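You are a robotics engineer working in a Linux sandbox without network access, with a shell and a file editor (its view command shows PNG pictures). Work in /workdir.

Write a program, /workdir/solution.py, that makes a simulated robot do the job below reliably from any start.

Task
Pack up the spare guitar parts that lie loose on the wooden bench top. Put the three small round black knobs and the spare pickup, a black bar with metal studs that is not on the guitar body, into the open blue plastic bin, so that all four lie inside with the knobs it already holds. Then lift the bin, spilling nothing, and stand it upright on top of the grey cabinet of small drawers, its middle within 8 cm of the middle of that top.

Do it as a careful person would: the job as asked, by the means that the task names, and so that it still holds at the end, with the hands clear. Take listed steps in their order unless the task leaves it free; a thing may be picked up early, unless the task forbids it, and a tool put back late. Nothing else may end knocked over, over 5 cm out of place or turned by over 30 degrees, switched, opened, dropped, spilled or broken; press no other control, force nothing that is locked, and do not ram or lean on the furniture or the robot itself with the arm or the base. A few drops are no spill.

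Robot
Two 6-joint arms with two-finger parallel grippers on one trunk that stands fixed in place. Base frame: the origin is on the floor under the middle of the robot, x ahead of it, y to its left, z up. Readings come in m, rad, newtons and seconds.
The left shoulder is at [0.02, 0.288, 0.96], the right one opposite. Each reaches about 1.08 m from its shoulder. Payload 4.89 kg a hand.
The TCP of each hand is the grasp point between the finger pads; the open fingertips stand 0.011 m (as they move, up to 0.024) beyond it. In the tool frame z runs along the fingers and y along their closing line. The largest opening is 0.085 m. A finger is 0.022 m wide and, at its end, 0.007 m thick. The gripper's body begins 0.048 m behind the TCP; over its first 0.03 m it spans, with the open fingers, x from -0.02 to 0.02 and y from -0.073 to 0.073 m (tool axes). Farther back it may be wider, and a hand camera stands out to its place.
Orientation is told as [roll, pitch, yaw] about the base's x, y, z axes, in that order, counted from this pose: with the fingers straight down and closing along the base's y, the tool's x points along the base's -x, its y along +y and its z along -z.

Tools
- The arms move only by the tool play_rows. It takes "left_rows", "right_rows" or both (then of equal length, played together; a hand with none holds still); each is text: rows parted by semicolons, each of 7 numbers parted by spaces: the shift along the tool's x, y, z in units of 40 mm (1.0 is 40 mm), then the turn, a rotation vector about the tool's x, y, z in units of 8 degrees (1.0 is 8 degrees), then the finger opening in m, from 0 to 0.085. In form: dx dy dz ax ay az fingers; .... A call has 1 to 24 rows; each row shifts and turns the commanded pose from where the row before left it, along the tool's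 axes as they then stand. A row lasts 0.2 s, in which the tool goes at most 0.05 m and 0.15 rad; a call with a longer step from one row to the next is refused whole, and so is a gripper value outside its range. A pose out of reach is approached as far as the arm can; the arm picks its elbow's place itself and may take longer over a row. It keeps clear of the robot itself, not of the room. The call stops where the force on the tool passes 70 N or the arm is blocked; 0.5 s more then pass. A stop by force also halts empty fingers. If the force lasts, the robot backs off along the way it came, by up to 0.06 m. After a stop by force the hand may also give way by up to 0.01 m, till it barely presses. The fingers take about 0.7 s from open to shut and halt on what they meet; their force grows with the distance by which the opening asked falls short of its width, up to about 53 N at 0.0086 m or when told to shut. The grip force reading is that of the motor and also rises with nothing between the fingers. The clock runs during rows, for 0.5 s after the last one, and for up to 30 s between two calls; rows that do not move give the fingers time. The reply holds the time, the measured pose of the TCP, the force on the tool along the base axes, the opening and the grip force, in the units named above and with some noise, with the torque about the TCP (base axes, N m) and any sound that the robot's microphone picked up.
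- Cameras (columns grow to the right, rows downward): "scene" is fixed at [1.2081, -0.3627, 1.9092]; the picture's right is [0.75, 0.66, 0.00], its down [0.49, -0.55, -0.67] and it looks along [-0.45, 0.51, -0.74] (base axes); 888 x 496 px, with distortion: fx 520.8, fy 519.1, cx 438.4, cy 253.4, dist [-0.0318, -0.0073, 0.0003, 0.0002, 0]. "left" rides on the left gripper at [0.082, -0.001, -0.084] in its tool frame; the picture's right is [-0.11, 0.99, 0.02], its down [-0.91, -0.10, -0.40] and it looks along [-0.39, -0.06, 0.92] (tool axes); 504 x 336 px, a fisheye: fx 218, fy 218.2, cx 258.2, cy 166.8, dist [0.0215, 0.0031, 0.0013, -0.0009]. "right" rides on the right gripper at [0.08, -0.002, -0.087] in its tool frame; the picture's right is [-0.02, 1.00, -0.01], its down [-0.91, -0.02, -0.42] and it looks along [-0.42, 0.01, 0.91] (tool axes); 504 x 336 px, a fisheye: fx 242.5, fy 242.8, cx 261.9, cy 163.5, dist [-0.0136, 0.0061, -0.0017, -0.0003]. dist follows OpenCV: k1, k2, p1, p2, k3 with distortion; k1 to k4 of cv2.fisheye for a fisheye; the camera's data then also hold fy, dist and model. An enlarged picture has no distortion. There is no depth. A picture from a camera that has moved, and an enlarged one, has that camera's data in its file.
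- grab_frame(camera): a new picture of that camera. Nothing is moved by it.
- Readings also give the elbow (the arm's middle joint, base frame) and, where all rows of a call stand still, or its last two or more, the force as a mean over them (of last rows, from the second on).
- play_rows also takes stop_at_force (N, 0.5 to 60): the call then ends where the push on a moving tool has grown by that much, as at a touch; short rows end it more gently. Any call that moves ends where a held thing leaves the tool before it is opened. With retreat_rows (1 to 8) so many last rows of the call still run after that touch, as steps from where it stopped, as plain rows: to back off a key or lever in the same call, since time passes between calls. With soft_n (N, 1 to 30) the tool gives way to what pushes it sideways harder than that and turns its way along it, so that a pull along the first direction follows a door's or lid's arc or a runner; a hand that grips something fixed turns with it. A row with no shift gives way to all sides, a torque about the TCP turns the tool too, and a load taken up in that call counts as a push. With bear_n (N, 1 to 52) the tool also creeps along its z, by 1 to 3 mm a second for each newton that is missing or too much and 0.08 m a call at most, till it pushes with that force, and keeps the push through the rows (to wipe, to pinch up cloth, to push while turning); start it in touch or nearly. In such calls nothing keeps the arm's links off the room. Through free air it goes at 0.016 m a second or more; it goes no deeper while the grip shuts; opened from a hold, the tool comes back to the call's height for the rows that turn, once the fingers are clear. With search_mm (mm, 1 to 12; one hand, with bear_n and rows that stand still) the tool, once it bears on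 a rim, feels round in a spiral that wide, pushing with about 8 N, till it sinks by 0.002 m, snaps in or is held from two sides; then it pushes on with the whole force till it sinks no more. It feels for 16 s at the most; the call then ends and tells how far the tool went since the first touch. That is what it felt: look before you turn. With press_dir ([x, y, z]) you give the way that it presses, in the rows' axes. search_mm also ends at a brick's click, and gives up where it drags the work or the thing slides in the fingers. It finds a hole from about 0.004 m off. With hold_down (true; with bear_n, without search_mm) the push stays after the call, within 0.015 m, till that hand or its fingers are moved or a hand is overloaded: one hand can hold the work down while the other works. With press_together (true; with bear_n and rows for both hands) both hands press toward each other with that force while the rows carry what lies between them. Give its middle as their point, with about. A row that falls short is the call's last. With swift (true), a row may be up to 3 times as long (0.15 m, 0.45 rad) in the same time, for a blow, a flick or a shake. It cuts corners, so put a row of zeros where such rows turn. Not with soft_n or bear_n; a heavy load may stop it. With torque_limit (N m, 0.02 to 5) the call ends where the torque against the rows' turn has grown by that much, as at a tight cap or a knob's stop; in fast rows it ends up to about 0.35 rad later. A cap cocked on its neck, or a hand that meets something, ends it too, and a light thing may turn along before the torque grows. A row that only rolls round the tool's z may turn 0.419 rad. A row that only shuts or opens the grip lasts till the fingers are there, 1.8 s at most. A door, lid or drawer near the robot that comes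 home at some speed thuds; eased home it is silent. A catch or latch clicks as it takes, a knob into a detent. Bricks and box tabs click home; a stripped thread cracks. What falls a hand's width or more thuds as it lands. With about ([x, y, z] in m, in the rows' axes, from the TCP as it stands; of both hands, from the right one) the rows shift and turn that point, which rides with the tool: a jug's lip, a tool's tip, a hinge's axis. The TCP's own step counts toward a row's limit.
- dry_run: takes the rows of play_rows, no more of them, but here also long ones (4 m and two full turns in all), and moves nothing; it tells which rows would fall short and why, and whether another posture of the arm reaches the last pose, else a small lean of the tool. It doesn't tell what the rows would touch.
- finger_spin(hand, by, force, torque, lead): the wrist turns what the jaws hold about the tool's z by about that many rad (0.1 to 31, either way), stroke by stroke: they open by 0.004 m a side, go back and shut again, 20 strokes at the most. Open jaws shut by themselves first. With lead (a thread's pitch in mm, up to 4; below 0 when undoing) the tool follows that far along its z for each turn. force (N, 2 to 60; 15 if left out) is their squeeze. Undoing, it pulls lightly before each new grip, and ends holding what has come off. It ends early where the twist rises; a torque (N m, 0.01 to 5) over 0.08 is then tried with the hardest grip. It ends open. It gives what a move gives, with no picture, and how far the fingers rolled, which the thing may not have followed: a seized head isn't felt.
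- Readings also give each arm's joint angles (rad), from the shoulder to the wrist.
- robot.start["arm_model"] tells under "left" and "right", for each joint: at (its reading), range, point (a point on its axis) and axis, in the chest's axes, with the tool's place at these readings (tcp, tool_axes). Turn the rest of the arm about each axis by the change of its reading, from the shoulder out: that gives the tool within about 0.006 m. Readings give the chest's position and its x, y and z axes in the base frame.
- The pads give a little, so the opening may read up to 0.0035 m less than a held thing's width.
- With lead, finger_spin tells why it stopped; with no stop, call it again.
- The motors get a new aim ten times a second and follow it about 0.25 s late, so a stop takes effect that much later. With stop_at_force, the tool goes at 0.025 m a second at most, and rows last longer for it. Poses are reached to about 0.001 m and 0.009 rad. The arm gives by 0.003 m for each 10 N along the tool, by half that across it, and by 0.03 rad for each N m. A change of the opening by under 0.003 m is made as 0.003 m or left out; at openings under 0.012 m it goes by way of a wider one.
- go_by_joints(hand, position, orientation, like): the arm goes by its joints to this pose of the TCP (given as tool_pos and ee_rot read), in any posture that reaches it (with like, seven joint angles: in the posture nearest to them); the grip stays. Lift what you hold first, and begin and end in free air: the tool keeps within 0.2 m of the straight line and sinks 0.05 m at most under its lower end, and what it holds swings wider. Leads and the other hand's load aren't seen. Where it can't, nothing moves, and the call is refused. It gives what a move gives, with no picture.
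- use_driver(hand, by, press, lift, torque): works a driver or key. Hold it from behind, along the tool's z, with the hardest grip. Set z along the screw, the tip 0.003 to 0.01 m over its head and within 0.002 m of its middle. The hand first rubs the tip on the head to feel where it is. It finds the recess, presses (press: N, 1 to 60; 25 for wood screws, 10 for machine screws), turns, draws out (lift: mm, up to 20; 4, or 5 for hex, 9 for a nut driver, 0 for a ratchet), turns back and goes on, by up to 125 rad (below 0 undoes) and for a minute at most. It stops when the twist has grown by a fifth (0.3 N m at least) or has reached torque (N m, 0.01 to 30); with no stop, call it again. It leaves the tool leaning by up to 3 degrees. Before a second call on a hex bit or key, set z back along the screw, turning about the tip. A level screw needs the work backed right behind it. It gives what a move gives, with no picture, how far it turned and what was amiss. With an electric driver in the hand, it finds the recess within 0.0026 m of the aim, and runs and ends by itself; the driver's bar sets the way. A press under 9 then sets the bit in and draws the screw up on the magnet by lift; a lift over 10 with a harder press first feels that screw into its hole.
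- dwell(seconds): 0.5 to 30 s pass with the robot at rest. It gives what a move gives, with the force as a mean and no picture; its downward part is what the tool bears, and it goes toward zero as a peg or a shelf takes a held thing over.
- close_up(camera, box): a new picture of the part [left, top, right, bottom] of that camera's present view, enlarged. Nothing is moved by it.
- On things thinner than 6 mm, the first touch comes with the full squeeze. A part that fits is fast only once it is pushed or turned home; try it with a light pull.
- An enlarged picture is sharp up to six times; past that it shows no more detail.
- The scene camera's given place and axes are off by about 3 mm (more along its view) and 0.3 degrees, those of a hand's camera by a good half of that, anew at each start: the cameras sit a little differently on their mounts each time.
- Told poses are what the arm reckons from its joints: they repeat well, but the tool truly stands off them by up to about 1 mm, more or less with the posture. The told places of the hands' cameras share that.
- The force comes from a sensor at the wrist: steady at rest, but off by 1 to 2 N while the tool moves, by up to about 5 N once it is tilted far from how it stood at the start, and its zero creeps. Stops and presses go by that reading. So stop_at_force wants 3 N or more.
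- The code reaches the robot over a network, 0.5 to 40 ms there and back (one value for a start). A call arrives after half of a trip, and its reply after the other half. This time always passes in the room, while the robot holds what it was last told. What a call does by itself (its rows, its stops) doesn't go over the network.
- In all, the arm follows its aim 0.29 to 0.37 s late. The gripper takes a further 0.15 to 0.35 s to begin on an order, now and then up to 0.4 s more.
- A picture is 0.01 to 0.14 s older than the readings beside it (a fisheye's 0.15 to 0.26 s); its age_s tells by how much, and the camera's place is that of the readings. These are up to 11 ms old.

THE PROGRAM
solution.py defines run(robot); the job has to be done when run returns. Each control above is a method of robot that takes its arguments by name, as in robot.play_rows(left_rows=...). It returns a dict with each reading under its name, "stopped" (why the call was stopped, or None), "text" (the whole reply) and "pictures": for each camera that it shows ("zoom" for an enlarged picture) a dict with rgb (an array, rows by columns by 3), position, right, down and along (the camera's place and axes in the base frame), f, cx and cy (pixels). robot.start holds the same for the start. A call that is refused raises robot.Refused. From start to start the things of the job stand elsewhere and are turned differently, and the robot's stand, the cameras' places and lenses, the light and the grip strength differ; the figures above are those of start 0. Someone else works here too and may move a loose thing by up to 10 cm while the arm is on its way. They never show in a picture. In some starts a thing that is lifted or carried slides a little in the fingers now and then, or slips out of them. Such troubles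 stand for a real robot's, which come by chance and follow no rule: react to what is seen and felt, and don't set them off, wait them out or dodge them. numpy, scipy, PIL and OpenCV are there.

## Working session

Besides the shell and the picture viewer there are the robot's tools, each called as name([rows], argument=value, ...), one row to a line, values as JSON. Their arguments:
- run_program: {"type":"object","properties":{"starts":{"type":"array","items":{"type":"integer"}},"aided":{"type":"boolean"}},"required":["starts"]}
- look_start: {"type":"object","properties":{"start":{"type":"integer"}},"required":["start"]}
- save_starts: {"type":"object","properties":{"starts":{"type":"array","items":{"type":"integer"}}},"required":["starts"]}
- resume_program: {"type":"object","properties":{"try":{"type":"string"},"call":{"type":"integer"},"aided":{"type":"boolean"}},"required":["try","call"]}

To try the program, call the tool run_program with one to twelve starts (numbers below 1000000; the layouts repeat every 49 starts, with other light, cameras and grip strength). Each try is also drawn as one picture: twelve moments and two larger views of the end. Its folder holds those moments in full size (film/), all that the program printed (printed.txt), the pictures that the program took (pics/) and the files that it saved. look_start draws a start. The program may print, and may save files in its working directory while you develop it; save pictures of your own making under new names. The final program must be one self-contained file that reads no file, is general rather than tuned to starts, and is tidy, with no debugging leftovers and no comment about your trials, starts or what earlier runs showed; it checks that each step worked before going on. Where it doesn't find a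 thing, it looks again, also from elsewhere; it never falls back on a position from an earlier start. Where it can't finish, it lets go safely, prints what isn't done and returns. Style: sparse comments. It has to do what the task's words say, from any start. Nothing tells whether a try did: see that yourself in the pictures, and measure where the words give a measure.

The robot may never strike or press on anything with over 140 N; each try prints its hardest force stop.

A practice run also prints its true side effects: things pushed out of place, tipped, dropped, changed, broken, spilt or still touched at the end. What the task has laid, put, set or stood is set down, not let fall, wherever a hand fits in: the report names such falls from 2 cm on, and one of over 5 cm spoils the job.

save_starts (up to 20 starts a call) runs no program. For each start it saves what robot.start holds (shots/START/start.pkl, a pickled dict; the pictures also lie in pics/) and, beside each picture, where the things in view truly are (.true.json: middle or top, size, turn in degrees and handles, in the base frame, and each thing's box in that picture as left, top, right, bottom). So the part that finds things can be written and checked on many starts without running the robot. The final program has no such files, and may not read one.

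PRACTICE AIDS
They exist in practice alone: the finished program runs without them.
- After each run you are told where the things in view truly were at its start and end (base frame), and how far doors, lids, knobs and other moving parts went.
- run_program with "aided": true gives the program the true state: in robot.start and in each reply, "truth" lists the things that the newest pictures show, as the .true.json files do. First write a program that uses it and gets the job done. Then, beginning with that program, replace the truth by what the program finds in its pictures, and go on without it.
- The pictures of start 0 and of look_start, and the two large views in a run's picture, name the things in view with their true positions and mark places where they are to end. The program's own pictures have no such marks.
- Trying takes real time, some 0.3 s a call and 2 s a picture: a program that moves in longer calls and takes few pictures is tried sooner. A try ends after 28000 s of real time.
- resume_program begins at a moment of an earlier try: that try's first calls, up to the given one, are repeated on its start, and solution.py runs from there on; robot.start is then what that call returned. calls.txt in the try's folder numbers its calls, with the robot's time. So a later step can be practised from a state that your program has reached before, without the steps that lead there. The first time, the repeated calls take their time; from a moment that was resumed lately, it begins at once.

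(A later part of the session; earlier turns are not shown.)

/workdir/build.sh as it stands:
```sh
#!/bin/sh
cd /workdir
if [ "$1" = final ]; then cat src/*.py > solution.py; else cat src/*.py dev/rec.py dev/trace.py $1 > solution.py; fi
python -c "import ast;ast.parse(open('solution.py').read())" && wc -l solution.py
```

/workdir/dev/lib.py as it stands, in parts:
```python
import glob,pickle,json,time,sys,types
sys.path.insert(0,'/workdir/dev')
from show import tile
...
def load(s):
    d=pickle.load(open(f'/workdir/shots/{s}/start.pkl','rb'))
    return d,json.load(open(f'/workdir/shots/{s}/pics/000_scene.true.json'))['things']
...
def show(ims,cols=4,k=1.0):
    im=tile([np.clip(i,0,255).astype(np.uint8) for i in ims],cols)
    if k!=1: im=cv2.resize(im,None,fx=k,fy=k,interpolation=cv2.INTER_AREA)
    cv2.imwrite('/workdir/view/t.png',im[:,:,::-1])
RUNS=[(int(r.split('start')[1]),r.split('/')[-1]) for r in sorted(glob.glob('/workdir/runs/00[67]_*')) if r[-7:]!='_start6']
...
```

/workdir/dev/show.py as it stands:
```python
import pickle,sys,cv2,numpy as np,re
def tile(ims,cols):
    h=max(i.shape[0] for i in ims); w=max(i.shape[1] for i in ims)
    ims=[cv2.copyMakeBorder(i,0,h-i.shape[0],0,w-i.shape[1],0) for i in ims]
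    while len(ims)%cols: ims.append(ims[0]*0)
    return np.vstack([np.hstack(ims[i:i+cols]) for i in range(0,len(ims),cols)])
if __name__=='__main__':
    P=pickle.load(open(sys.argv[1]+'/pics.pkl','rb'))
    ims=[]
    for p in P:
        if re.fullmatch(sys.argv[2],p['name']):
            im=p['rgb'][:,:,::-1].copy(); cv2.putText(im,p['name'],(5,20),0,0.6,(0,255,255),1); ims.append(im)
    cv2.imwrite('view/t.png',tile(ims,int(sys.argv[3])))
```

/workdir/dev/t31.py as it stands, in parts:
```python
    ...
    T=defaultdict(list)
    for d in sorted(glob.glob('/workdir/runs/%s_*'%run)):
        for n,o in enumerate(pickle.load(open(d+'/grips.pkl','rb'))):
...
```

run_program(starts=[110,111,112,113,114,115,116,117,118,119])

```text
start 110: the program ran to its end; ended at 475 s after 258 calls; force stops 0; side effects: none; picture: runs/063_start110/film.png
truly, at the start (base frame, m): control knob middle [0.386, 0.313, 0.914], turned 120.0 degrees; knob bin middle [0.673, -0.002, 0.972], turned -35.0 degrees; control knob middle [0.358, 0.115, 0.914], turned -124.0 degrees; control knob middle [0.464, 0.101, 0.914], turned -54.0 degrees; spare pickup middle [0.508, 0.064, 0.915], turned 56.0 degrees; parts cabinet top top [1.0, 0.776, 1.222], turned -39.0 degrees
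truly, at the end (base frame, m): knob bin middle [0.953, 0.781, 1.288], turned 90.0 degrees; control knob middle [0.861, 0.822, 1.235], turned -168.0 degrees; spare pickup middle [0.89, 0.798, 1.236], turned -89.0 degrees; skirted knob middle [0.935, 0.822, 1.234], turned 106.0 degrees; sanding block middle [1.116, 0.699, 1.554], turned -40.0 degrees; potentiometer middle [0.847, 0.842, 1.165], turned -39.0 degrees
truly, parts that move: E tuning key turns from 0 (shut) to 360 (open) degrees: -0 at the start, -0 to -0 on the way, -0 at the end; A tuning key turns from 0 (shut) to 360 (open) degrees: -0 at the start, -0 to -0 on the way, -0 at the end; G tuning key turns from 0 (shut) to 360 (open) degrees: -0 at the start, -0 to -0 on the way, -0 at the end; D tuning key turns from 0 (shut) to 360 (open) degrees: -0 at the start, -0 to -0 on the way, -0 at the end; winder crank turns from 0 (shut) to 360 (open) degrees: 0 at the start, 0 to 0 on the way, 0 at the end; winder bobbin turns from 0 (shut) to 360 (open) degrees: 0 at the start, 0 to 0 on the way, 0 at the end; top left parts cabinet drawer slides from 0 (shut) to 132 (open) mm: 0 at the start, 0 to 0 on the way, 0 at the end; top second parts cabinet drawer slides from 0 (shut) to 132 (open) mm: 0 at the start, 0 to 0 on the way, 0 at the end
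Setback: what the right hand held has slipped out.
Setback: the pickup has not arrived in the bin.
The bin is packed and stands on the cabinet.

start 111: the program ran to its end; ended at 357 s after 181 calls; force stops 0; side effects: none; picture: runs/063_start111/film.png
truly, at the start (base frame, m): control knob middle [0.346, 0.197, 0.796], turned -176.0 degrees; knob bin middle [0.804, -0.069, 0.846], turned 10.0 degrees; control knob middle [0.495, 0.241, 0.796], turned -148.0 degrees; control knob middle [0.462, 0.191, 0.796], turned -34.0 degrees; spare pickup middle [0.519, 0.161, 0.797], turned 68.0 degrees; parts cabinet top top [0.934, 0.728, 1.067], turned -38.0 degrees
truly, at the end (base frame, m): knob bin middle [0.929, 0.727, 1.125], turned 97.0 degrees; sanding block middle [1.036, 0.663, 1.36], turned -39.0 degrees; cap middle [0.414, 0.744, 1.018], turned -2.0 degrees; potentiometer middle [0.797, 0.784, 1.016], turned -38.0 degrees; top left parts cabinet drawer middle [0.825, 0.808, 1.018], slid to 0.0 (shut 0.0, open 0.116)
truly, parts that move: E tuning key turns from 0 (shut) to 360 (open) degrees: -0 at the start, -0 to -0 on the way, -0 at the end; A tuning key turns from 0 (shut) to 360 (open) degrees: -0 at the start, -0 to -0 on the way, -0 at the end; D tuning key turns from 0 (shut) to 360 (open) degrees: -0 at the start, -0 to -0 on the way, -0 at the end; G tuning key turns from 0 (shut) to 360 (open) degrees: -0 at the start, -0 to -0 on the way, -0 at the end; winder crank turns from 0 (shut) to 360 (open) degrees: 0 at the start, 0 to 0 on the way, 0 at the end; winder bobbin turns from 0 (shut) to 360 (open) degrees: 0 at the start, 0 to 0 on the way, 0 at the end; top left parts cabinet drawer slides from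 0 (shut) to 116 (open) mm: 0 at the start, 0 to 0 on the way, 0 at the end; top second parts cabinet drawer slides from 0 (shut) to 116 (open) mm: 0 at the start, 0 to 0 on the way, 0 at the end
The bin is packed and stands on the cabinet.

start 112: the program ran to its end; ended at 705 s after 366 calls; force stops 0; side effects: none; picture: runs/063_start112/film.png
truly, at the start (base frame, m): control knob middle [0.21, 0.191, 0.903], turned 60.0 degrees; knob bin middle [0.696, -0.185, 0.96], turned -144.0 degrees; control knob middle [0.461, 0.149, 0.903], turned 147.0 degrees; control knob middle [0.47, -0.008, 0.903], turned 123.0 degrees; spare pickup middle [0.395, 0.13, 0.904], turned -84.0 degrees; parts cabinet top top [0.997, 0.666, 1.209], turned -43.0 degrees
truly, at the end (base frame, m): knob bin middle [0.994, 0.663, 1.274], turned -99.0 degrees; control knob middle [1.084, 0.679, 1.221], turned -55.0 degrees; control knob middle [1.09, 0.641, 1.224], turned 24.0 degrees; spare pickup middle [1.031, 0.675, 1.224], turned 90.0 degrees; parts cabinet top top [0.997, 0.666, 1.209], turned -43.0 degrees; dome knob middle [0.953, 0.631, 1.223], turned 137.0 degrees; sanding block middle [1.106, 0.582, 1.538], turned -44.0 degrees; barrel knob middle [0.968, 0.666, 1.22], turned 90.0 degrees; skirted knob middle [0.971, 0.706, 1.22], turned 42.0 degrees; potentiometer middle [0.849, 0.742, 1.152], turned -43.0 degrees
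truly, parts that move: E tuning key turns from 0 (shut) to 360 (open) degrees: -0 at the start, -0 to -0 on the way, -0 at the end; A tuning key turns from 0 (shut) to 360 (open) degrees: -0 at the start, -0 to -0 on the way, -0 at the end; D tuning key turns from 0 (shut) to 360 (open) degrees: -0 at the start, -0 to -0 on the way, -0 at the end; G tuning key turns from 0 (shut) to 360 (open) degrees: -0 at the start, -0 to -0 on the way, -0 at the end; winder crank turns from 0 (shut) to 360 (open) degrees: 0 at the start, 0 to 0 on the way, 0 at the end; winder bobbin turns from 0 (shut) to 360 (open) degrees: 0 at the start, 0 to 0 on the way, 0 at the end; top left parts cabinet drawer slides from 0 (shut) to 131 (open) mm: 0 at the start, 0 to 0 on the way, 0 at the end; top second parts cabinet drawer slides from 0 (shut) to 131 (open) mm: 0 at the start, 0 to 0 on the way, 0 at the end
Setback: what the right hand held has slipped out.
Setback: the knob has not arrived in the bin.
Setback: the knob was not gripped.
Setback: what the right hand held has slipped out.
Setback: the pickup has not arrived in the bin.
The bin is packed and stands on the cabinet.

start 113: the program ran to its end; ended at 542 s after 295 calls; force stops 0; side effects: none; picture: runs/063_start113/film.png
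truly, at the start (base frame, m): control knob middle [0.428, 0.36, 0.837], turned 24.0 degrees; knob bin middle [0.722, -0.077, 0.89], turned -62.0 degrees; control knob middle [0.571, 0.163, 0.837], turned 69.0 degrees; control knob middle [0.449, 0.111, 0.837], turned -148.0 degrees; spare pickup middle [0.508, 0.194, 0.838], turned -128.0 degrees; parts cabinet top top [0.976, 0.685, 1.121], turned -42.0 degrees
truly, at the end (base frame, m): control knob middle [1.06, 0.653, 1.133], turned 41.0 degrees; knob bin middle [0.977, 0.687, 1.182], turned -92.0 degrees; control knob middle [1.072, 0.691, 1.133], turned -52.0 degrees; spare pickup middle [1.037, 0.7, 1.134], turned 57.0 degrees; parts cabinet top top [0.976, 0.685, 1.121], turned -42.0 degrees; dome knob middle [0.943, 0.653, 1.135], turned 143.0 degrees; sanding block middle [1.078, 0.609, 1.428], turned -44.0 degrees; barrel knob middle [0.952, 0.686, 1.132], turned 96.0 degrees; skirted knob middle [0.95, 0.724, 1.132], turned 49.0 degrees; potentiometer middle [0.838, 0.754, 1.068], turned -42.0 degrees; skirted knob middle [0.994, 0.649, 1.132], turned -76.0 degrees
truly, parts that move: E tuning key turns from 0 (shut) to 360 (open) degrees: -0 at the start, -0 to -0 on the way, -0 at the end; A tuning key turns from 0 (shut) to 360 (open) degrees: -0 at the start, -0 to -0 on the way, -0 at the end; D tuning key turns from 0 (shut) to 360 (open) degrees: -0 at the start, -0 to -0 on the way, -0 at the end; G tuning key turns from 0 (shut) to 360 (open) degrees: -0 at the start, -0 to -0 on the way, -0 at the end; winder crank turns from 0 (shut) to 360 (open) degrees: 0 at the start, 0 to 0 on the way, 0 at the end; winder bobbin turns from 0 (shut) to 360 (open) degrees: 0 at the start, 0 to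 0 on the way, 0 at the end; top left parts cabinet drawer slides from 0 (shut) to 122 (open) mm: 0 at the start, 0 to 0 on the way, 0 at the end; top second parts cabinet drawer slides from 0 (shut) to 122 (open) mm: 0 at the start, 0 to 0 on the way, 0 at the end
Setback: what the left hand held has slipped out.
Setback: the knob has not arrived in the bin.
The bin is packed and stands on the cabinet.

start 114: the program ran to its end; ended at 373 s after 183 calls; force stops 0; side effects: none; picture: runs/063_start114/film.png
truly, at the start (base frame, m): control knob middle [0.33, 0.166, 0.821], turned -77.0 degrees; knob bin middle [0.774, -0.31, 0.874], turned -69.0 degrees; control knob middle [0.503, 0.065, 0.821], turned 176.0 degrees; control knob middle [0.43, -0.067, 0.821], turned -136.0 degrees; spare pickup middle [0.493, -0.036, 0.822], turned 126.0 degrees; parts cabinet top top [1.065, 0.501, 1.104], turned -51.0 degrees
truly, at the end (base frame, m): control knob middle [1.151, 0.513, 1.115], turned -25.0 degrees; knob bin middle [1.065, 0.498, 1.164], turned -56.0 degrees; spare pickup middle [1.102, 0.533, 1.116], turned 125.0 degrees; sanding block middle [1.155, 0.412, 1.409], turned -52.0 degrees; barrel knob middle [1.046, 0.484, 1.114], turned 132.0 degrees; potentiometer middle [0.939, 0.589, 1.051], turned -51.0 degrees; dome knob middle [1.057, 0.452, 1.117], turned 179.0 degrees; top left parts cabinet drawer middle [0.972, 0.607, 1.053], slid to 0.0 (shut 0.0, open 0.121)
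truly, parts that move: E tuning key turns from 0 (shut) to 360 (open) degrees: -0 at the start, -0 to -0 on the way, -0 at the end; A tuning key turns from 0 (shut) to 360 (open) degrees: -0 at the start, -0 to -0 on the way, -0 at the end; D tuning key turns from 0 (shut) to 360 (open) degrees: -0 at the start, -0 to -0 on the way, -0 at the end; G tuning key turns from 0 (shut) to 360 (open) degrees: -0 at the start, -0 to -0 on the way, -0 at the end; winder crank turns from 0 (shut) to 360 (open) degrees: 0 at the start, 0 to 0 on the way, 0 at the end; winder bobbin turns from 0 (shut) to 360 (open) degrees: 0 at the start, 0 to 0 on the way, 0 at the end; top left parts cabinet drawer slides from 0 (shut) to 121 (open) mm: 0 at the start, 0 to 0 on the way, 0 at the end; top second parts cabinet drawer slides from 0 (shut) to 121 (open) mm: 0 at the start, 0 to 0 on the way, 0 at the end
The bin is packed and stands on the cabinet.

start 115: the program ran to its end; ended at 332 s after 174 calls; force stops 0; side effects: none; picture: runs/063_start115/film.png
truly, at the start (base frame, m): control knob middle [0.293, 0.449, 0.919], turned -34.0 degrees; knob bin middle [0.852, 0.51, 0.978], turned -110.0 degrees; control knob middle [0.307, 0.568, 0.919], turned 28.0 degrees; control knob middle [0.498, 0.622, 0.919], turned -25.0 degrees; spare pickup middle [0.603, 0.543, 0.921], turned 119.0 degrees; parts cabinet top top [0.482, 1.318, 1.232], turned 4.0 degrees
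truly, at the end (base frame, m): control knob middle [0.475, 1.404, 1.245], turned -120.0 degrees; knob bin middle [0.441, 1.286, 1.299], turned -46.0 degrees; control knob middle [0.529, 1.323, 1.245], turned 145.0 degrees; control knob middle [0.509, 1.352, 1.245], turned -20.0 degrees; spare pickup middle [0.474, 1.349, 1.246], turned 135.0 degrees; parts cabinet top top [0.482, 1.318, 1.232], turned 4.0 degrees; barrel knob middle [0.406, 1.198, 1.243], turned 48.0 degrees; skirted knob middle [0.386, 1.227, 1.244], turned 1.0 degrees; dome knob middle [0.442, 1.233, 1.246], turned -171.0 degrees; dome knob middle [0.359, 1.265, 1.246], turned -46.0 degrees; barrel knob middle [0.423, 1.266, 1.243], turned 142.0 degrees; skirted knob middle [0.393, 1.293, 1.244], turned 95.0 degrees; skirted knob middle [0.484, 1.27, 1.244], turned -30.0 degrees; dome knob middle [0.455, 1.302, 1.246], turned -77.0 degrees; sanding block middle [0.62, 1.342, 1.568], turned 3.0 degrees; barrel knob middle [0.423, 1.321, 1.243], turned -124.0 degrees
truly, parts that move: E tuning key turns from 0 (shut) to 360 (open) degrees: -0 at the start, -0 to -0 on the way, -0 at the end; A tuning key turns from 0 (shut) to 360 (open) degrees: -0 at the start, -0 to -0 on the way, -0 at the end; D tuning key turns from 0 (shut) to 360 (open) degrees: -0 at the start, -0 to -0 on the way, -0 at the end; G tuning key turns from 0 (shut) to 360 (open) degrees: -0 at the start, -0 to -0 on the way, -0 at the end; winder crank turns from 0 (shut) to 360 (open) degrees: 0 at the start, 0 to 0 on the way, 0 at the end; winder bobbin turns from 0 (shut) to 360 (open) degrees: 0 at the start, 0 to 0 on the way, 0 at the end; top left parts cabinet drawer slides from 0 (shut) to 134 (open) mm: 0 at the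 start, 0 to 0 on the way, 0 at the end; top second parts cabinet drawer slides from 0 (shut) to 134 (open) mm: 0 at the start, 0 to 0 on the way, 0 at the end
The bin is packed and stands on the cabinet.

start 116: the program ran to its end; ended at 373 s after 187 calls; force stops 0; side effects: none; picture: runs/063_start116/film.png
truly, at the start (base frame, m): control knob middle [0.384, 0.359, 0.816], turned -18.0 degrees; knob bin middle [0.645, -0.124, 0.868], turned 6.0 degrees; control knob middle [0.386, 0.285, 0.816], turned -27.0 degrees; control knob middle [0.482, 0.106, 0.816], turned -107.0 degrees; spare pickup middle [0.504, 0.005, 0.817], turned 47.0 degrees; parts cabinet top top [0.968, 0.598, 1.094], turned -48.0 degrees
truly, at the end (base frame, m): knob bin middle [0.968, 0.599, 1.154], turned 83.0 degrees; control knob middle [0.901, 0.658, 1.106], turned -125.0 degrees; spare pickup middle [0.923, 0.615, 1.107], turned 70.0 degrees; sanding block middle [1.061, 0.514, 1.395], turned -49.0 degrees; potentiometer middle [0.84, 0.678, 1.041], turned -48.0 degrees; skirted knob middle [0.955, 0.637, 1.105], turned 99.0 degrees
truly, parts that move: E tuning key turns from 0 (shut) to 360 (open) degrees: -0 at the start, -0 to -0 on the way, -0 at the end; A tuning key turns from 0 (shut) to 360 (open) degrees: -0 at the start, -0 to -0 on the way, -0 at the end; D tuning key turns from 0 (shut) to 360 (open) degrees: -0 at the start, -0 to -0 on the way, -0 at the end; G tuning key turns from 0 (shut) to 360 (open) degrees: -0 at the start, -0 to -0 on the way, -0 at the end; winder crank turns from 0 (shut) to 360 (open) degrees: 0 at the start, 0 to 0 on the way, 0 at the end; winder bobbin turns from 0 (shut) to 360 (open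) degrees: 0 at the start, 0 to 0 on the way, 0 at the end; top left parts cabinet drawer slides from 0 (shut) to 119 (open) mm: 0 at the start, 0 to 0 on the way, 0 at the end; top second parts cabinet drawer slides from 0 (shut) to 119 (open) mm: 0 at the start, 0 to 0 on the way, 0 at the end
The bin is packed and stands on the cabinet.

start 117: the program ran to its end; ended at 313 s after 171 calls; force stops 0; side effects: none; picture: runs/063_start117/film.png
truly, at the start (base frame, m): control knob middle [0.572, 0.434, 0.839], turned 148.0 degrees; knob bin middle [0.691, -0.053, 0.892], turned 49.0 degrees; control knob middle [0.468, 0.187, 0.839], turned -59.0 degrees; control knob middle [0.422, 0.123, 0.839], turned 75.0 degrees; spare pickup middle [0.402, 0.069, 0.84], turned 133.0 degrees; parts cabinet top top [0.968, 0.701, 1.124], turned -43.0 degrees
truly, at the end (base frame, m): knob bin middle [0.963, 0.701, 1.185], turned 82.0 degrees; parts cabinet top top [0.968, 0.701, 1.124], turned -43.0 degrees; sanding block middle [1.07, 0.624, 1.431], turned -44.0 degrees; barrel knob middle [0.948, 0.668, 1.134], turned 4.0 degrees; dome knob middle [0.943, 0.702, 1.137], turned 51.0 degrees; potentiometer middle [0.83, 0.771, 1.069], turned -43.0 degrees; skirted knob middle [0.95, 0.741, 1.135], turned 98.0 degrees; skirted knob middle [0.984, 0.662, 1.135], turned -137.0 degrees
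truly, parts that move: E tuning key turns from 0 (shut) to 360 (open) degrees: -0 at the start, -0 to -0 on the way, -0 at the end; A tuning key turns from 0 (shut) to 360 (open) degrees: -0 at the start, -0 to -0 on the way, -0 at the end; D tuning key turns from 0 (shut) to 360 (open) degrees: -0 at the start, -0 to -0 on the way, -0 at the end; G tuning key turns from 0 (shut) to 360 (open) degrees: -0 at the start, -0 to -0 on the way, -0 at the end; winder crank turns from 0 (shut) to 360 (open) degrees: 0 at the start, 0 to 0 on the way, 0 at the end; winder bobbin turns from 0 (shut) to 360 (open) degrees: 0 at the start, 0 to 0 on the way, 0 at the end; top left parts cabinet drawer slides from 0 (shut) to 122 (open) mm: 0 at the start, 0 to 0 on the way, 0 at the end; top second parts cabinet drawer slides from 0 (shut) to 122 (open) mm: 0 at the start, 0 to 0 on the way, 0 at the end
The bin is packed and stands on the cabinet.

start 118: the program ran to its end; ended at 468 s after 255 calls; force stops 0; side effects: dome knob tipped; picture: runs/063_start118/film.png
truly, at the start (base frame, m): control knob middle [0.412, 0.134, 0.799], turned 78.0 degrees; knob bin middle [0.677, -0.125, 0.85], turned 92.0 degrees; control knob middle [0.4, -0.01, 0.799], turned 70.0 degrees; control knob middle [0.558, 0.116, 0.799], turned -14.0 degrees; spare pickup middle [0.453, -0.008, 0.8], turned -42.0 degrees; parts cabinet top top [0.955, 0.581, 1.073], turned -44.0 degrees
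truly, at the end (base frame, m): knob bin middle [0.954, 0.582, 1.131], turned 91.0 degrees; sanding block middle [1.051, 0.506, 1.369], turned -45.0 degrees; potentiometer middle [0.823, 0.651, 1.02], turned -44.0 degrees
truly, parts that move: E tuning key turns from 0 (shut) to 360 (open) degrees: -0 at the start, -0 to -0 on the way, -0 at the end; A tuning key turns from 0 (shut) to 360 (open) degrees: -0 at the start, -0 to -0 on the way, -0 at the end; D tuning key turns from 0 (shut) to 360 (open) degrees: -0 at the start, -0 to -0 on the way, -0 at the end; G tuning key turns from 0 (shut) to 360 (open) degrees: -0 at the start, -0 to -0 on the way, -0 at the end; winder crank turns from 0 (shut) to 360 (open) degrees: 0 at the start, 0 to 0 on the way, 0 at the end; top left parts cabinet drawer slides from 0 (shut) to 117 (open) mm: 0 at the start, 0 to 0 on the way, 0 at the end; top second parts cabinet drawer slides from 0 (shut) to 117 (open) mm: 0 at the start, 0 to 0 on the way, 0 at the end; winder bobbin turns from 0 (shut) to 360 (open) degrees: 0 at the start, 0 to 0 on the way, 0 at the end
Setback: what the right hand held has slipped out.
Setback: the knob has not arrived in the bin.
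The bin is packed and stands on the cabinet.

start 119: the program ran to its end; ended at 423 s after 216 calls; force stops 0; side effects: none; picture: runs/063_start119/film.png
truly, at the start (base frame, m): control knob middle [0.578, 0.353, 0.892], turned -65.0 degrees; knob bin middle [0.622, -0.183, 0.95], turned -60.0 degrees; control knob middle [0.383, 0.184, 0.892], turned 4.0 degrees; control knob middle [0.503, 0.07, 0.892], turned -49.0 degrees; spare pickup middle [0.387, -0.095, 0.893], turned -34.0 degrees; parts cabinet top top [1.004, 0.6, 1.199], turned -48.0 degrees
truly, at the end (base frame, m): knob bin middle [0.971, 0.605, 1.264], turned 77.0 degrees; control knob middle [0.886, 0.675, 1.211], turned -145.0 degrees; spare pickup middle [0.912, 0.636, 1.212], turned -99.0 degrees; sanding block middle [1.106, 0.508, 1.53], turned -49.0 degrees; potentiometer middle [0.863, 0.688, 1.14], turned -48.0 degrees
truly, parts that move: E tuning key turns from 0 (shut) to 360 (open) degrees: -0 at the start, -0 to -0 on the way, -0 at the end; A tuning key turns from 0 (shut) to 360 (open) degrees: -0 at the start, -0 to -0 on the way, -0 at the end; D tuning key turns from 0 (shut) to 360 (open) degrees: -0 at the start, -0 to -0 on the way, -0 at the end; G tuning key turns from 0 (shut) to 360 (open) degrees: -0 at the start, -0 to -0 on the way, -0 at the end; winder crank turns from 0 (shut) to 360 (open) degrees: 0 at the start, 0 to 0 on the way, 0 at the end; winder bobbin turns from 0 (shut) to 360 (open) degrees: 0 at the start, 0 to 0 on the way, 0 at the end; top left parts cabinet drawer slides from 0 (shut) to 131 (open) mm: 0 at the start, 0 to 0 on the way, 0 at the end; top second parts cabinet drawer slides from 0 (shut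) to 131 (open) mm: 0 at the start, 0 to 0 on the way, 0 at the end
Setback: the knob was not gripped.
The bin is packed and stands on the cabinet.
```

```bash
cd /workdir && ls runs/063_start118/pics | grep png | tail -14 | tr '\n' ' '; cat > /tmp/e.py <<'EOF'
import glob,json,cv2,numpy as np,sys
sys.path.insert(0,'/workdir/dev')
from show import tile
ims=[];ends=[]
for r in sorted(glob.glob('/workdir/runs/%s_*'%sys.argv[1])):
    Z=sorted(glob.glob(r+'/pics/*zoom*.png'))
    down=[z for z in Z if json.load(open(z[:-4]+'.json'))['along'][2]<-0.8]
    im=cv2.imread(down[-1]); h,w=im.shape[:2]; im=cv2.resize(im[h//14:-h//14,w//14:-w//14],(380,380),interpolation=cv2.INTER_AREA)
    im=(255*(im/255)**0.7).astype(np.uint8)
    cv2.putText(im,r[-3:],(5,22),0,0.7,(0,255,255),2); ims.append(im)
    e=cv2.imread(sorted(glob.glob(r+'/film/*.png'))[-1]); e=cv2.resize(e,(480,300),interpolation=cv2.INTER_AREA); cv2.putText(e,r[-3:],(5,22),0,0.7,(0,255,255),2); ends.append(e)
cv2.imwrite('/workdir/view/t.png',tile(ims,5)); cv2.imwrite('/workdir/view/u.png',tile(ends,4))
EOF
python /tmp/e.py 063
```

```text
237_zoom.png 241_right.png 242_zoom.png 245_right.png 246_zoom.png 255_right.png 256_scene.png 263_right.png 264_zoom.png 274_left.png 275_scene.png 288_left.png 289_zoom.png 290_scene.png 
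```

View /workdir/view/t.png

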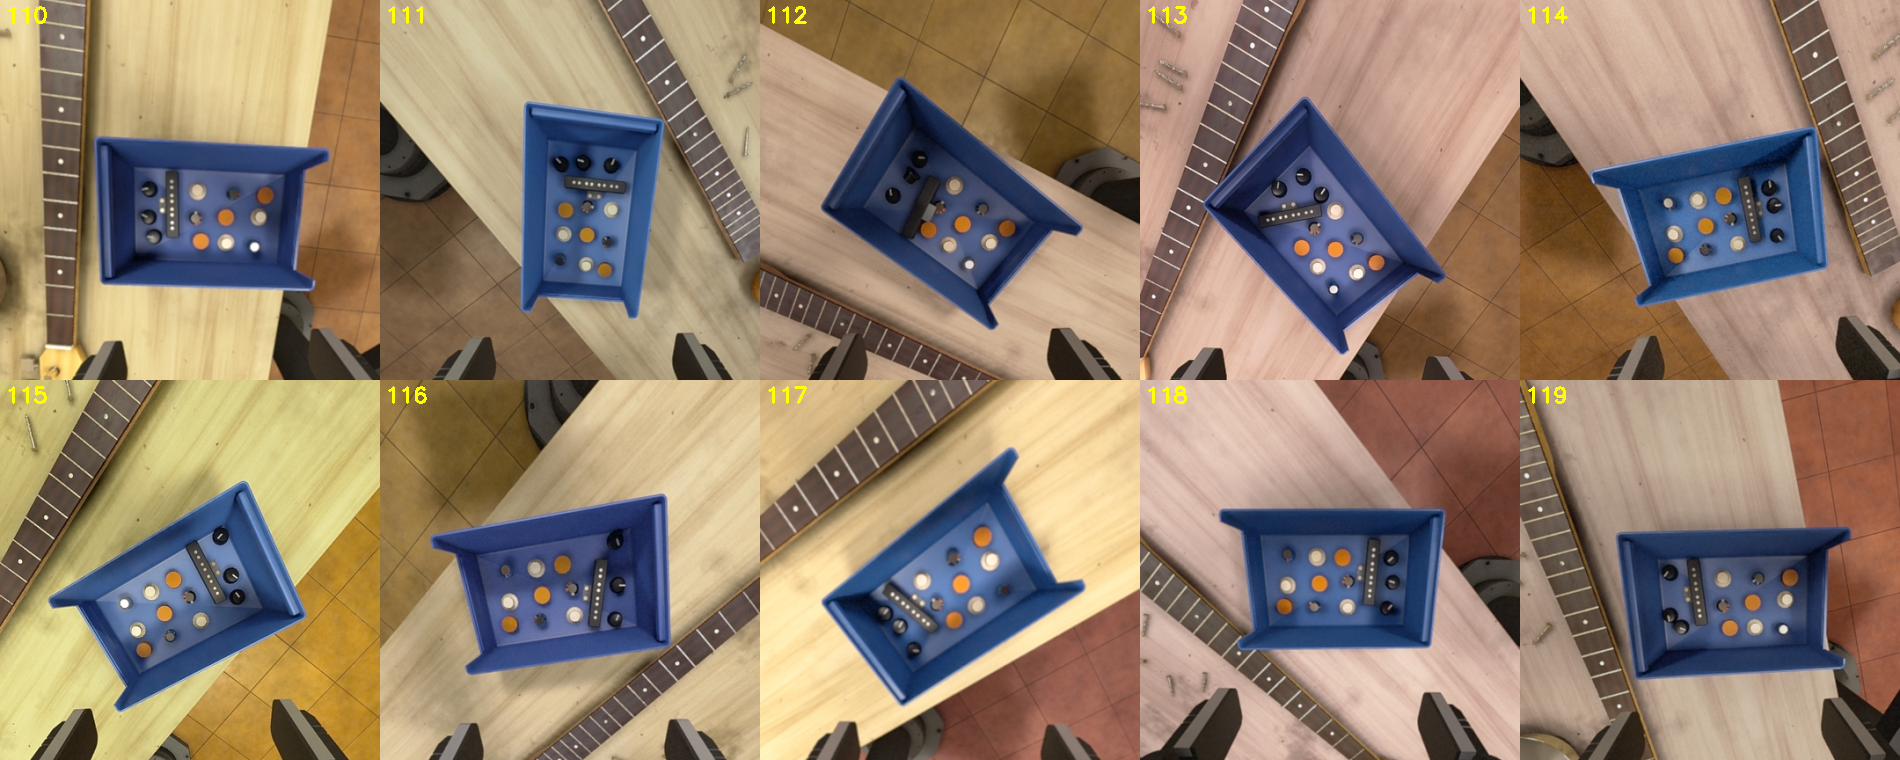

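View /workdir/view/u.png

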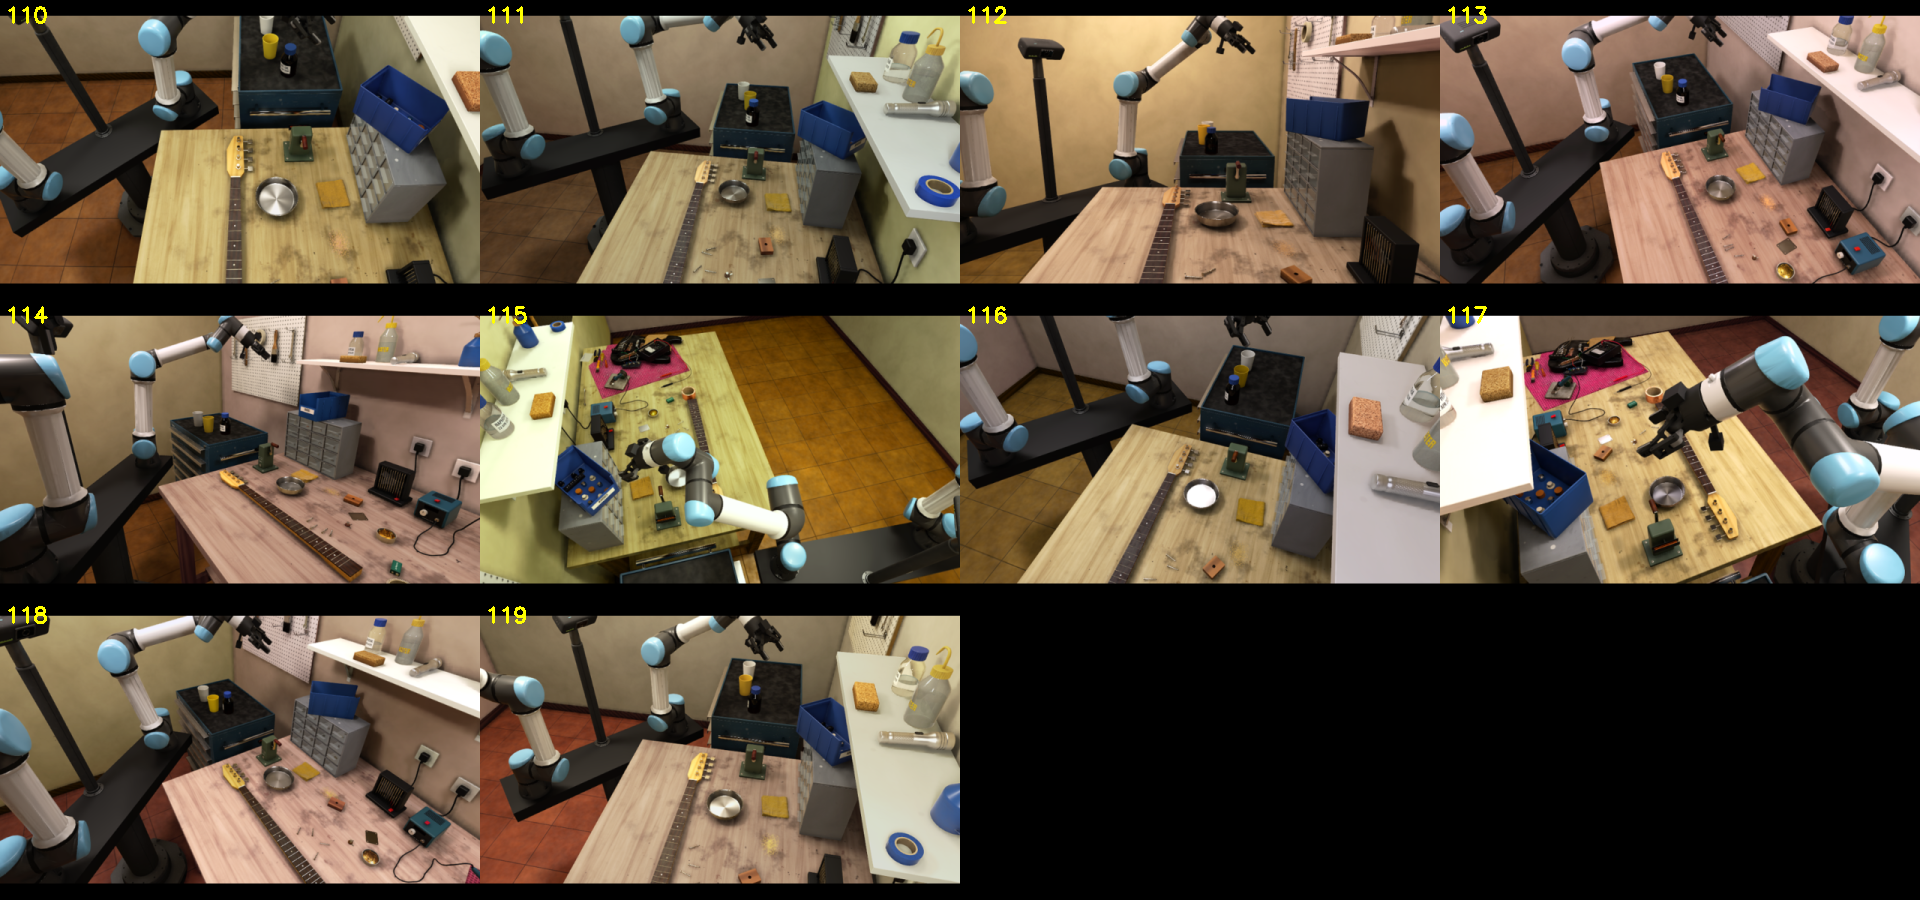

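```bash
cd /workdir && tail -26 runs/063_start118/calls.txt | tr '\n' ';'; cat > solution.py <<'EOF'
import numpy as np
def run(robot):
    r=robot.start
    print(r['clock'],r['left_tool_pos'],r['left_width'],r['left_force'],r['left_torque'],r['stopped'])
    seen={}
    for cam in('scene','left','right'):
        for t in robot.grab_frame(camera=cam)['truth']:
            if 'knob' in t['name']: seen[(t['name'],tuple(np.round(t['centre'],2)))]=t.get('tilt')
    print([(k[0],v) for k,v in seen.items()])
EOF
```

```text
230 398.8 s close_up;231 410.1 s play_rows;232 412.3 s play_rows;233 417.7 s play_rows;234 419.9 s play_rows;235 423.7 s play_rows;236 424.8 s dwell;237 426.6 s play_rows;238 427.6 s dwell;239 427.6 s grab_frame;240 427.6 s grab_frame;241 429.4 s play_rows;242 430.5 s dwell;243 435.9 s play_rows;244 438.4 s play_rows;245 449.8 s play_rows;246 451.6 s play_rows;247 457.0 s play_rows;248 459.0 s play_rows;249 463.4 s play_rows;250 465.4 s play_rows;251 466.4 s dwell;252 466.4 s grab_frame;253 466.4 s close_up;254 466.4 s grab_frame;255 467.8 s play_rows;
```

resume_program(try="063_start118", call=242, aided=true)

```text
start 118: the program ran to its end; ended at 431 s after 3 calls; force stops 0; side effects: knob bin is still touched; picture: runs/064_start118/film.png
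truly, at the start (base frame, m): control knob middle [0.412, 0.134, 0.799], turned 78.0 degrees; knob bin middle [0.677, -0.125, 0.85], turned 92.0 degrees; control knob middle [0.4, -0.01, 0.799], turned 70.0 degrees; control knob middle [0.558, 0.116, 0.799], turned -14.0 degrees; spare pickup middle [0.453, -0.008, 0.8], turned -42.0 degrees; parts cabinet top top [0.955, 0.581, 1.073], turned -44.0 degrees
truly, at the end (base frame, m): knob bin middle [0.676, -0.124, 0.871], turned 93.0 degrees; spare pickup middle [0.631, -0.14, 0.825], turned 89.0 degrees; parts cabinet top top [0.955, 0.581, 1.073], turned -44.0 degrees; dome knob middle [0.657, -0.128, 0.825], turned 62.0 degrees; barrel knob middle [0.699, -0.123, 0.823], turned -79.0 degrees; skirted knob middle [0.657, -0.091, 0.822], turned 109.0 degrees; dome knob middle [0.705, -0.09, 0.824], turned -32.0 degrees; skirted knob middle [0.746, -0.118, 0.823], turned 140.0 degrees; barrel knob middle [0.75, -0.089, 0.822], turned -173.0 degrees; bass neck middle [0.743, 0.052, 0.81], turned -44.0 degrees; neck screw middle [0.893, 0.042, 0.794], turned 75.0 degrees; neck screw middle [0.97, -0.051, 0.794], turned 69.0 degrees; neck screw middle [0.948, 0.05, 0.794], turned 89.0 degrees; neck screw middle [1.0, 0.007, 0.794], turned 4.0 degrees; roll of copper tape middle [1.073, -0.309, 0.816], turned 3.0 degrees
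truly, parts that move: E tuning key turns from 0 (shut) to 360 (open) degrees: -0 at the start, -0 to -0 on the way, -0 at the end; A tuning key turns from 0 (shut) to 360 (open) degrees: -0 at the start, -0 to -0 on the way, -0 at the end; D tuning key turns from 0 (shut) to 360 (open) degrees: -0 at the start, -0 to -0 on the way, -0 at the end; G tuning key turns from 0 (shut) to 360 (open) degrees: -0 at the start, -0 to -0 on the way, -0 at the end; winder crank turns from 0 (shut) to 360 (open) degrees: 0 at the start, 0 to 0 on the way, 0 at the end; top left parts cabinet drawer slides from 0 (shut) to 117 (open) mm: 0 at the start, 0 to 0 on the way, 0 at the end; top second parts cabinet drawer slides from 0 (shut) to 117 (open) mm: 0 at the start, 0 to 0 on the way, 0 at the end; winder bobbin turns from 0 (shut) to 360 (open) degrees: 0 at the start, 0 to 0 on the way, 0 at the end
430.5 [0.657, -0.1921, 0.9152] 0.0029 [-1.4, 0.5, -7.7] [-0.41, -0.35, -0.08] None
[('control knob', 2), ('knob bin', 2), ('control knob', 2), ('control knob', 2), ('barrel knob', 2), ('skirted knob', 2), ('dome knob', 2), ('barrel knob', 2), ('skirted knob', 2), ('dome knob', 2), ('skirted knob', 2), ('barrel knob', 2)]
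```

resume_program(try="063_start118", call=244, aided=true)

```text
start 118: the program ran to its end; ended at 438 s after 3 calls; force stops 0; side effects: dome knob tipped; knob bin is still touched; picture: runs/065_start118/film.png
truly, at the start (base frame, m): control knob middle [0.412, 0.134, 0.799], turned 78.0 degrees; knob bin middle [0.677, -0.125, 0.85], turned 92.0 degrees; control knob middle [0.4, -0.01, 0.799], turned 70.0 degrees; control knob middle [0.558, 0.116, 0.799], turned -14.0 degrees; spare pickup middle [0.453, -0.008, 0.8], turned -42.0 degrees; parts cabinet top top [0.955, 0.581, 1.073], turned -44.0 degrees
truly, at the end (base frame, m): knob bin middle [0.856, 0.331, 1.147], turned 91.0 degrees; winder crank middle [0.717, 0.419, 0.932], turned to 0.0 degrees (shut 0.0, open 360.0); top right parts cabinet drawer middle [1.049, 0.483, 1.024], slid to 0.0 (shut 0.0, open 0.117); sanding block middle [1.051, 0.506, 1.369], turned -45.0 degrees; second right parts cabinet drawer middle [1.049, 0.483, 0.955], slid to 0.0 (shut 0.0, open 0.117); second third parts cabinet drawer middle [0.984, 0.546, 0.955], slid to 0.0 (shut 0.0, open 0.117); screw dish middle [0.76, 0.298, 0.809], turned -15.0 degrees; thumb rest middle [0.891, 0.586, 0.945], turned -50.0 degrees; winder bobbin middle [0.647, 0.487, 0.894], turned to 0.0 degrees (shut 0.0, open 360.0); second second parts cabinet drawer middle [0.918, 0.609, 0.955], slid to 0.0 (shut 0.0, open 0.117); polishing rag middle [0.887, 0.404, 0.794], its own corners [[0.815, 0.396, 0.792], [0.818, 0.392, 0.794], [0.82, 0.393, 0.795], [0.819, 0.398, 0.797]], 27% lying open; third right parts cabinet drawer middle [1.049, 0.483, 0.887], slid to 0.0 (shut 0.0, open 0.117)
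truly, parts that move: winder crank turns from 0 (shut) to 360 (open) degrees: 0 at the start, 0 to 0 on the way, 0 at the end; top right parts cabinet drawer slides from 0 (shut) to 117 (open) mm: 0 at the start, 0 to 0 on the way, 0 at the end; top third parts cabinet drawer slides from 0 (shut) to 117 (open) mm: 0 at the start, 0 to 0 on the way, 0 at the end; second right parts cabinet drawer slides from 0 (shut) to 117 (open) mm: 0 at the start, 0 to 0 on the way, 0 at the end; top second parts cabinet drawer slides from 0 (shut) to 117 (open) mm: 0 at the start, 0 to 0 on the way, 0 at the end; second third parts cabinet drawer slides from 0 (shut) to 117 (open) mm: 0 at the start, 0 to 0 on the way, 0 at the end; winder bobbin turns from 0 (shut) to 360 (open) degrees: 0 at the start, 0 to 0 on the way, 0 at the end; second second parts cabinet drawer slides from 0 (shut) to 117 (open) mm: 0 at the start, 0 to 0 on the way, 0 at the end
438.4 [0.8354, 0.2636, 1.2079] 0.0029 [-0.8, -1.2, -7.6] [-0.38, -0.28, 0.11] None
[('knob bin', 2)]
```

```bash
cd /workdir && ./build.sh final && cmp solution.py runs/063_start110/solution.py && echo identical; grep -nE "open\(|pickle|truth|imread|imwrite|sleep|^import|^from|print\(" solution.py; head -12 solution.py
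```

```text
1682 solution.py
identical
6:from collections import Counter, namedtuple
7:from dataclasses import dataclass
9:import cv2
10:import numpy as np
11:from scipy import ndimage, optimize, spatial
12:from scipy.spatial.transform import Rotation
1658:                print(f"Setback: {setback}.")
1672:            print(f"Not confirmed: {count} {kind}(s) let go over the bin, but seen neither in it nor on the bench.")
1673:        print(f"Not done: {'; '.join(undone)}." if undone else "The bin is packed and stands on the cabinet.")
"""Pack the loose knobs and the spare pickup into the blue bin and stand the bin on the drawer cabinet.

A pose is [x, y, z, yaw, lean, roll]; a positive lean points the fingers towards the yaw direction.
Shapes are given at a nominal size; their scale and all places are measured in each run.
"""
from collections import Counter, namedtuple
from dataclasses import dataclass

import cv2
import numpy as np
from scipy import ndimage, optimize, spatial
from scipy.spatial.transform import Rotation
```

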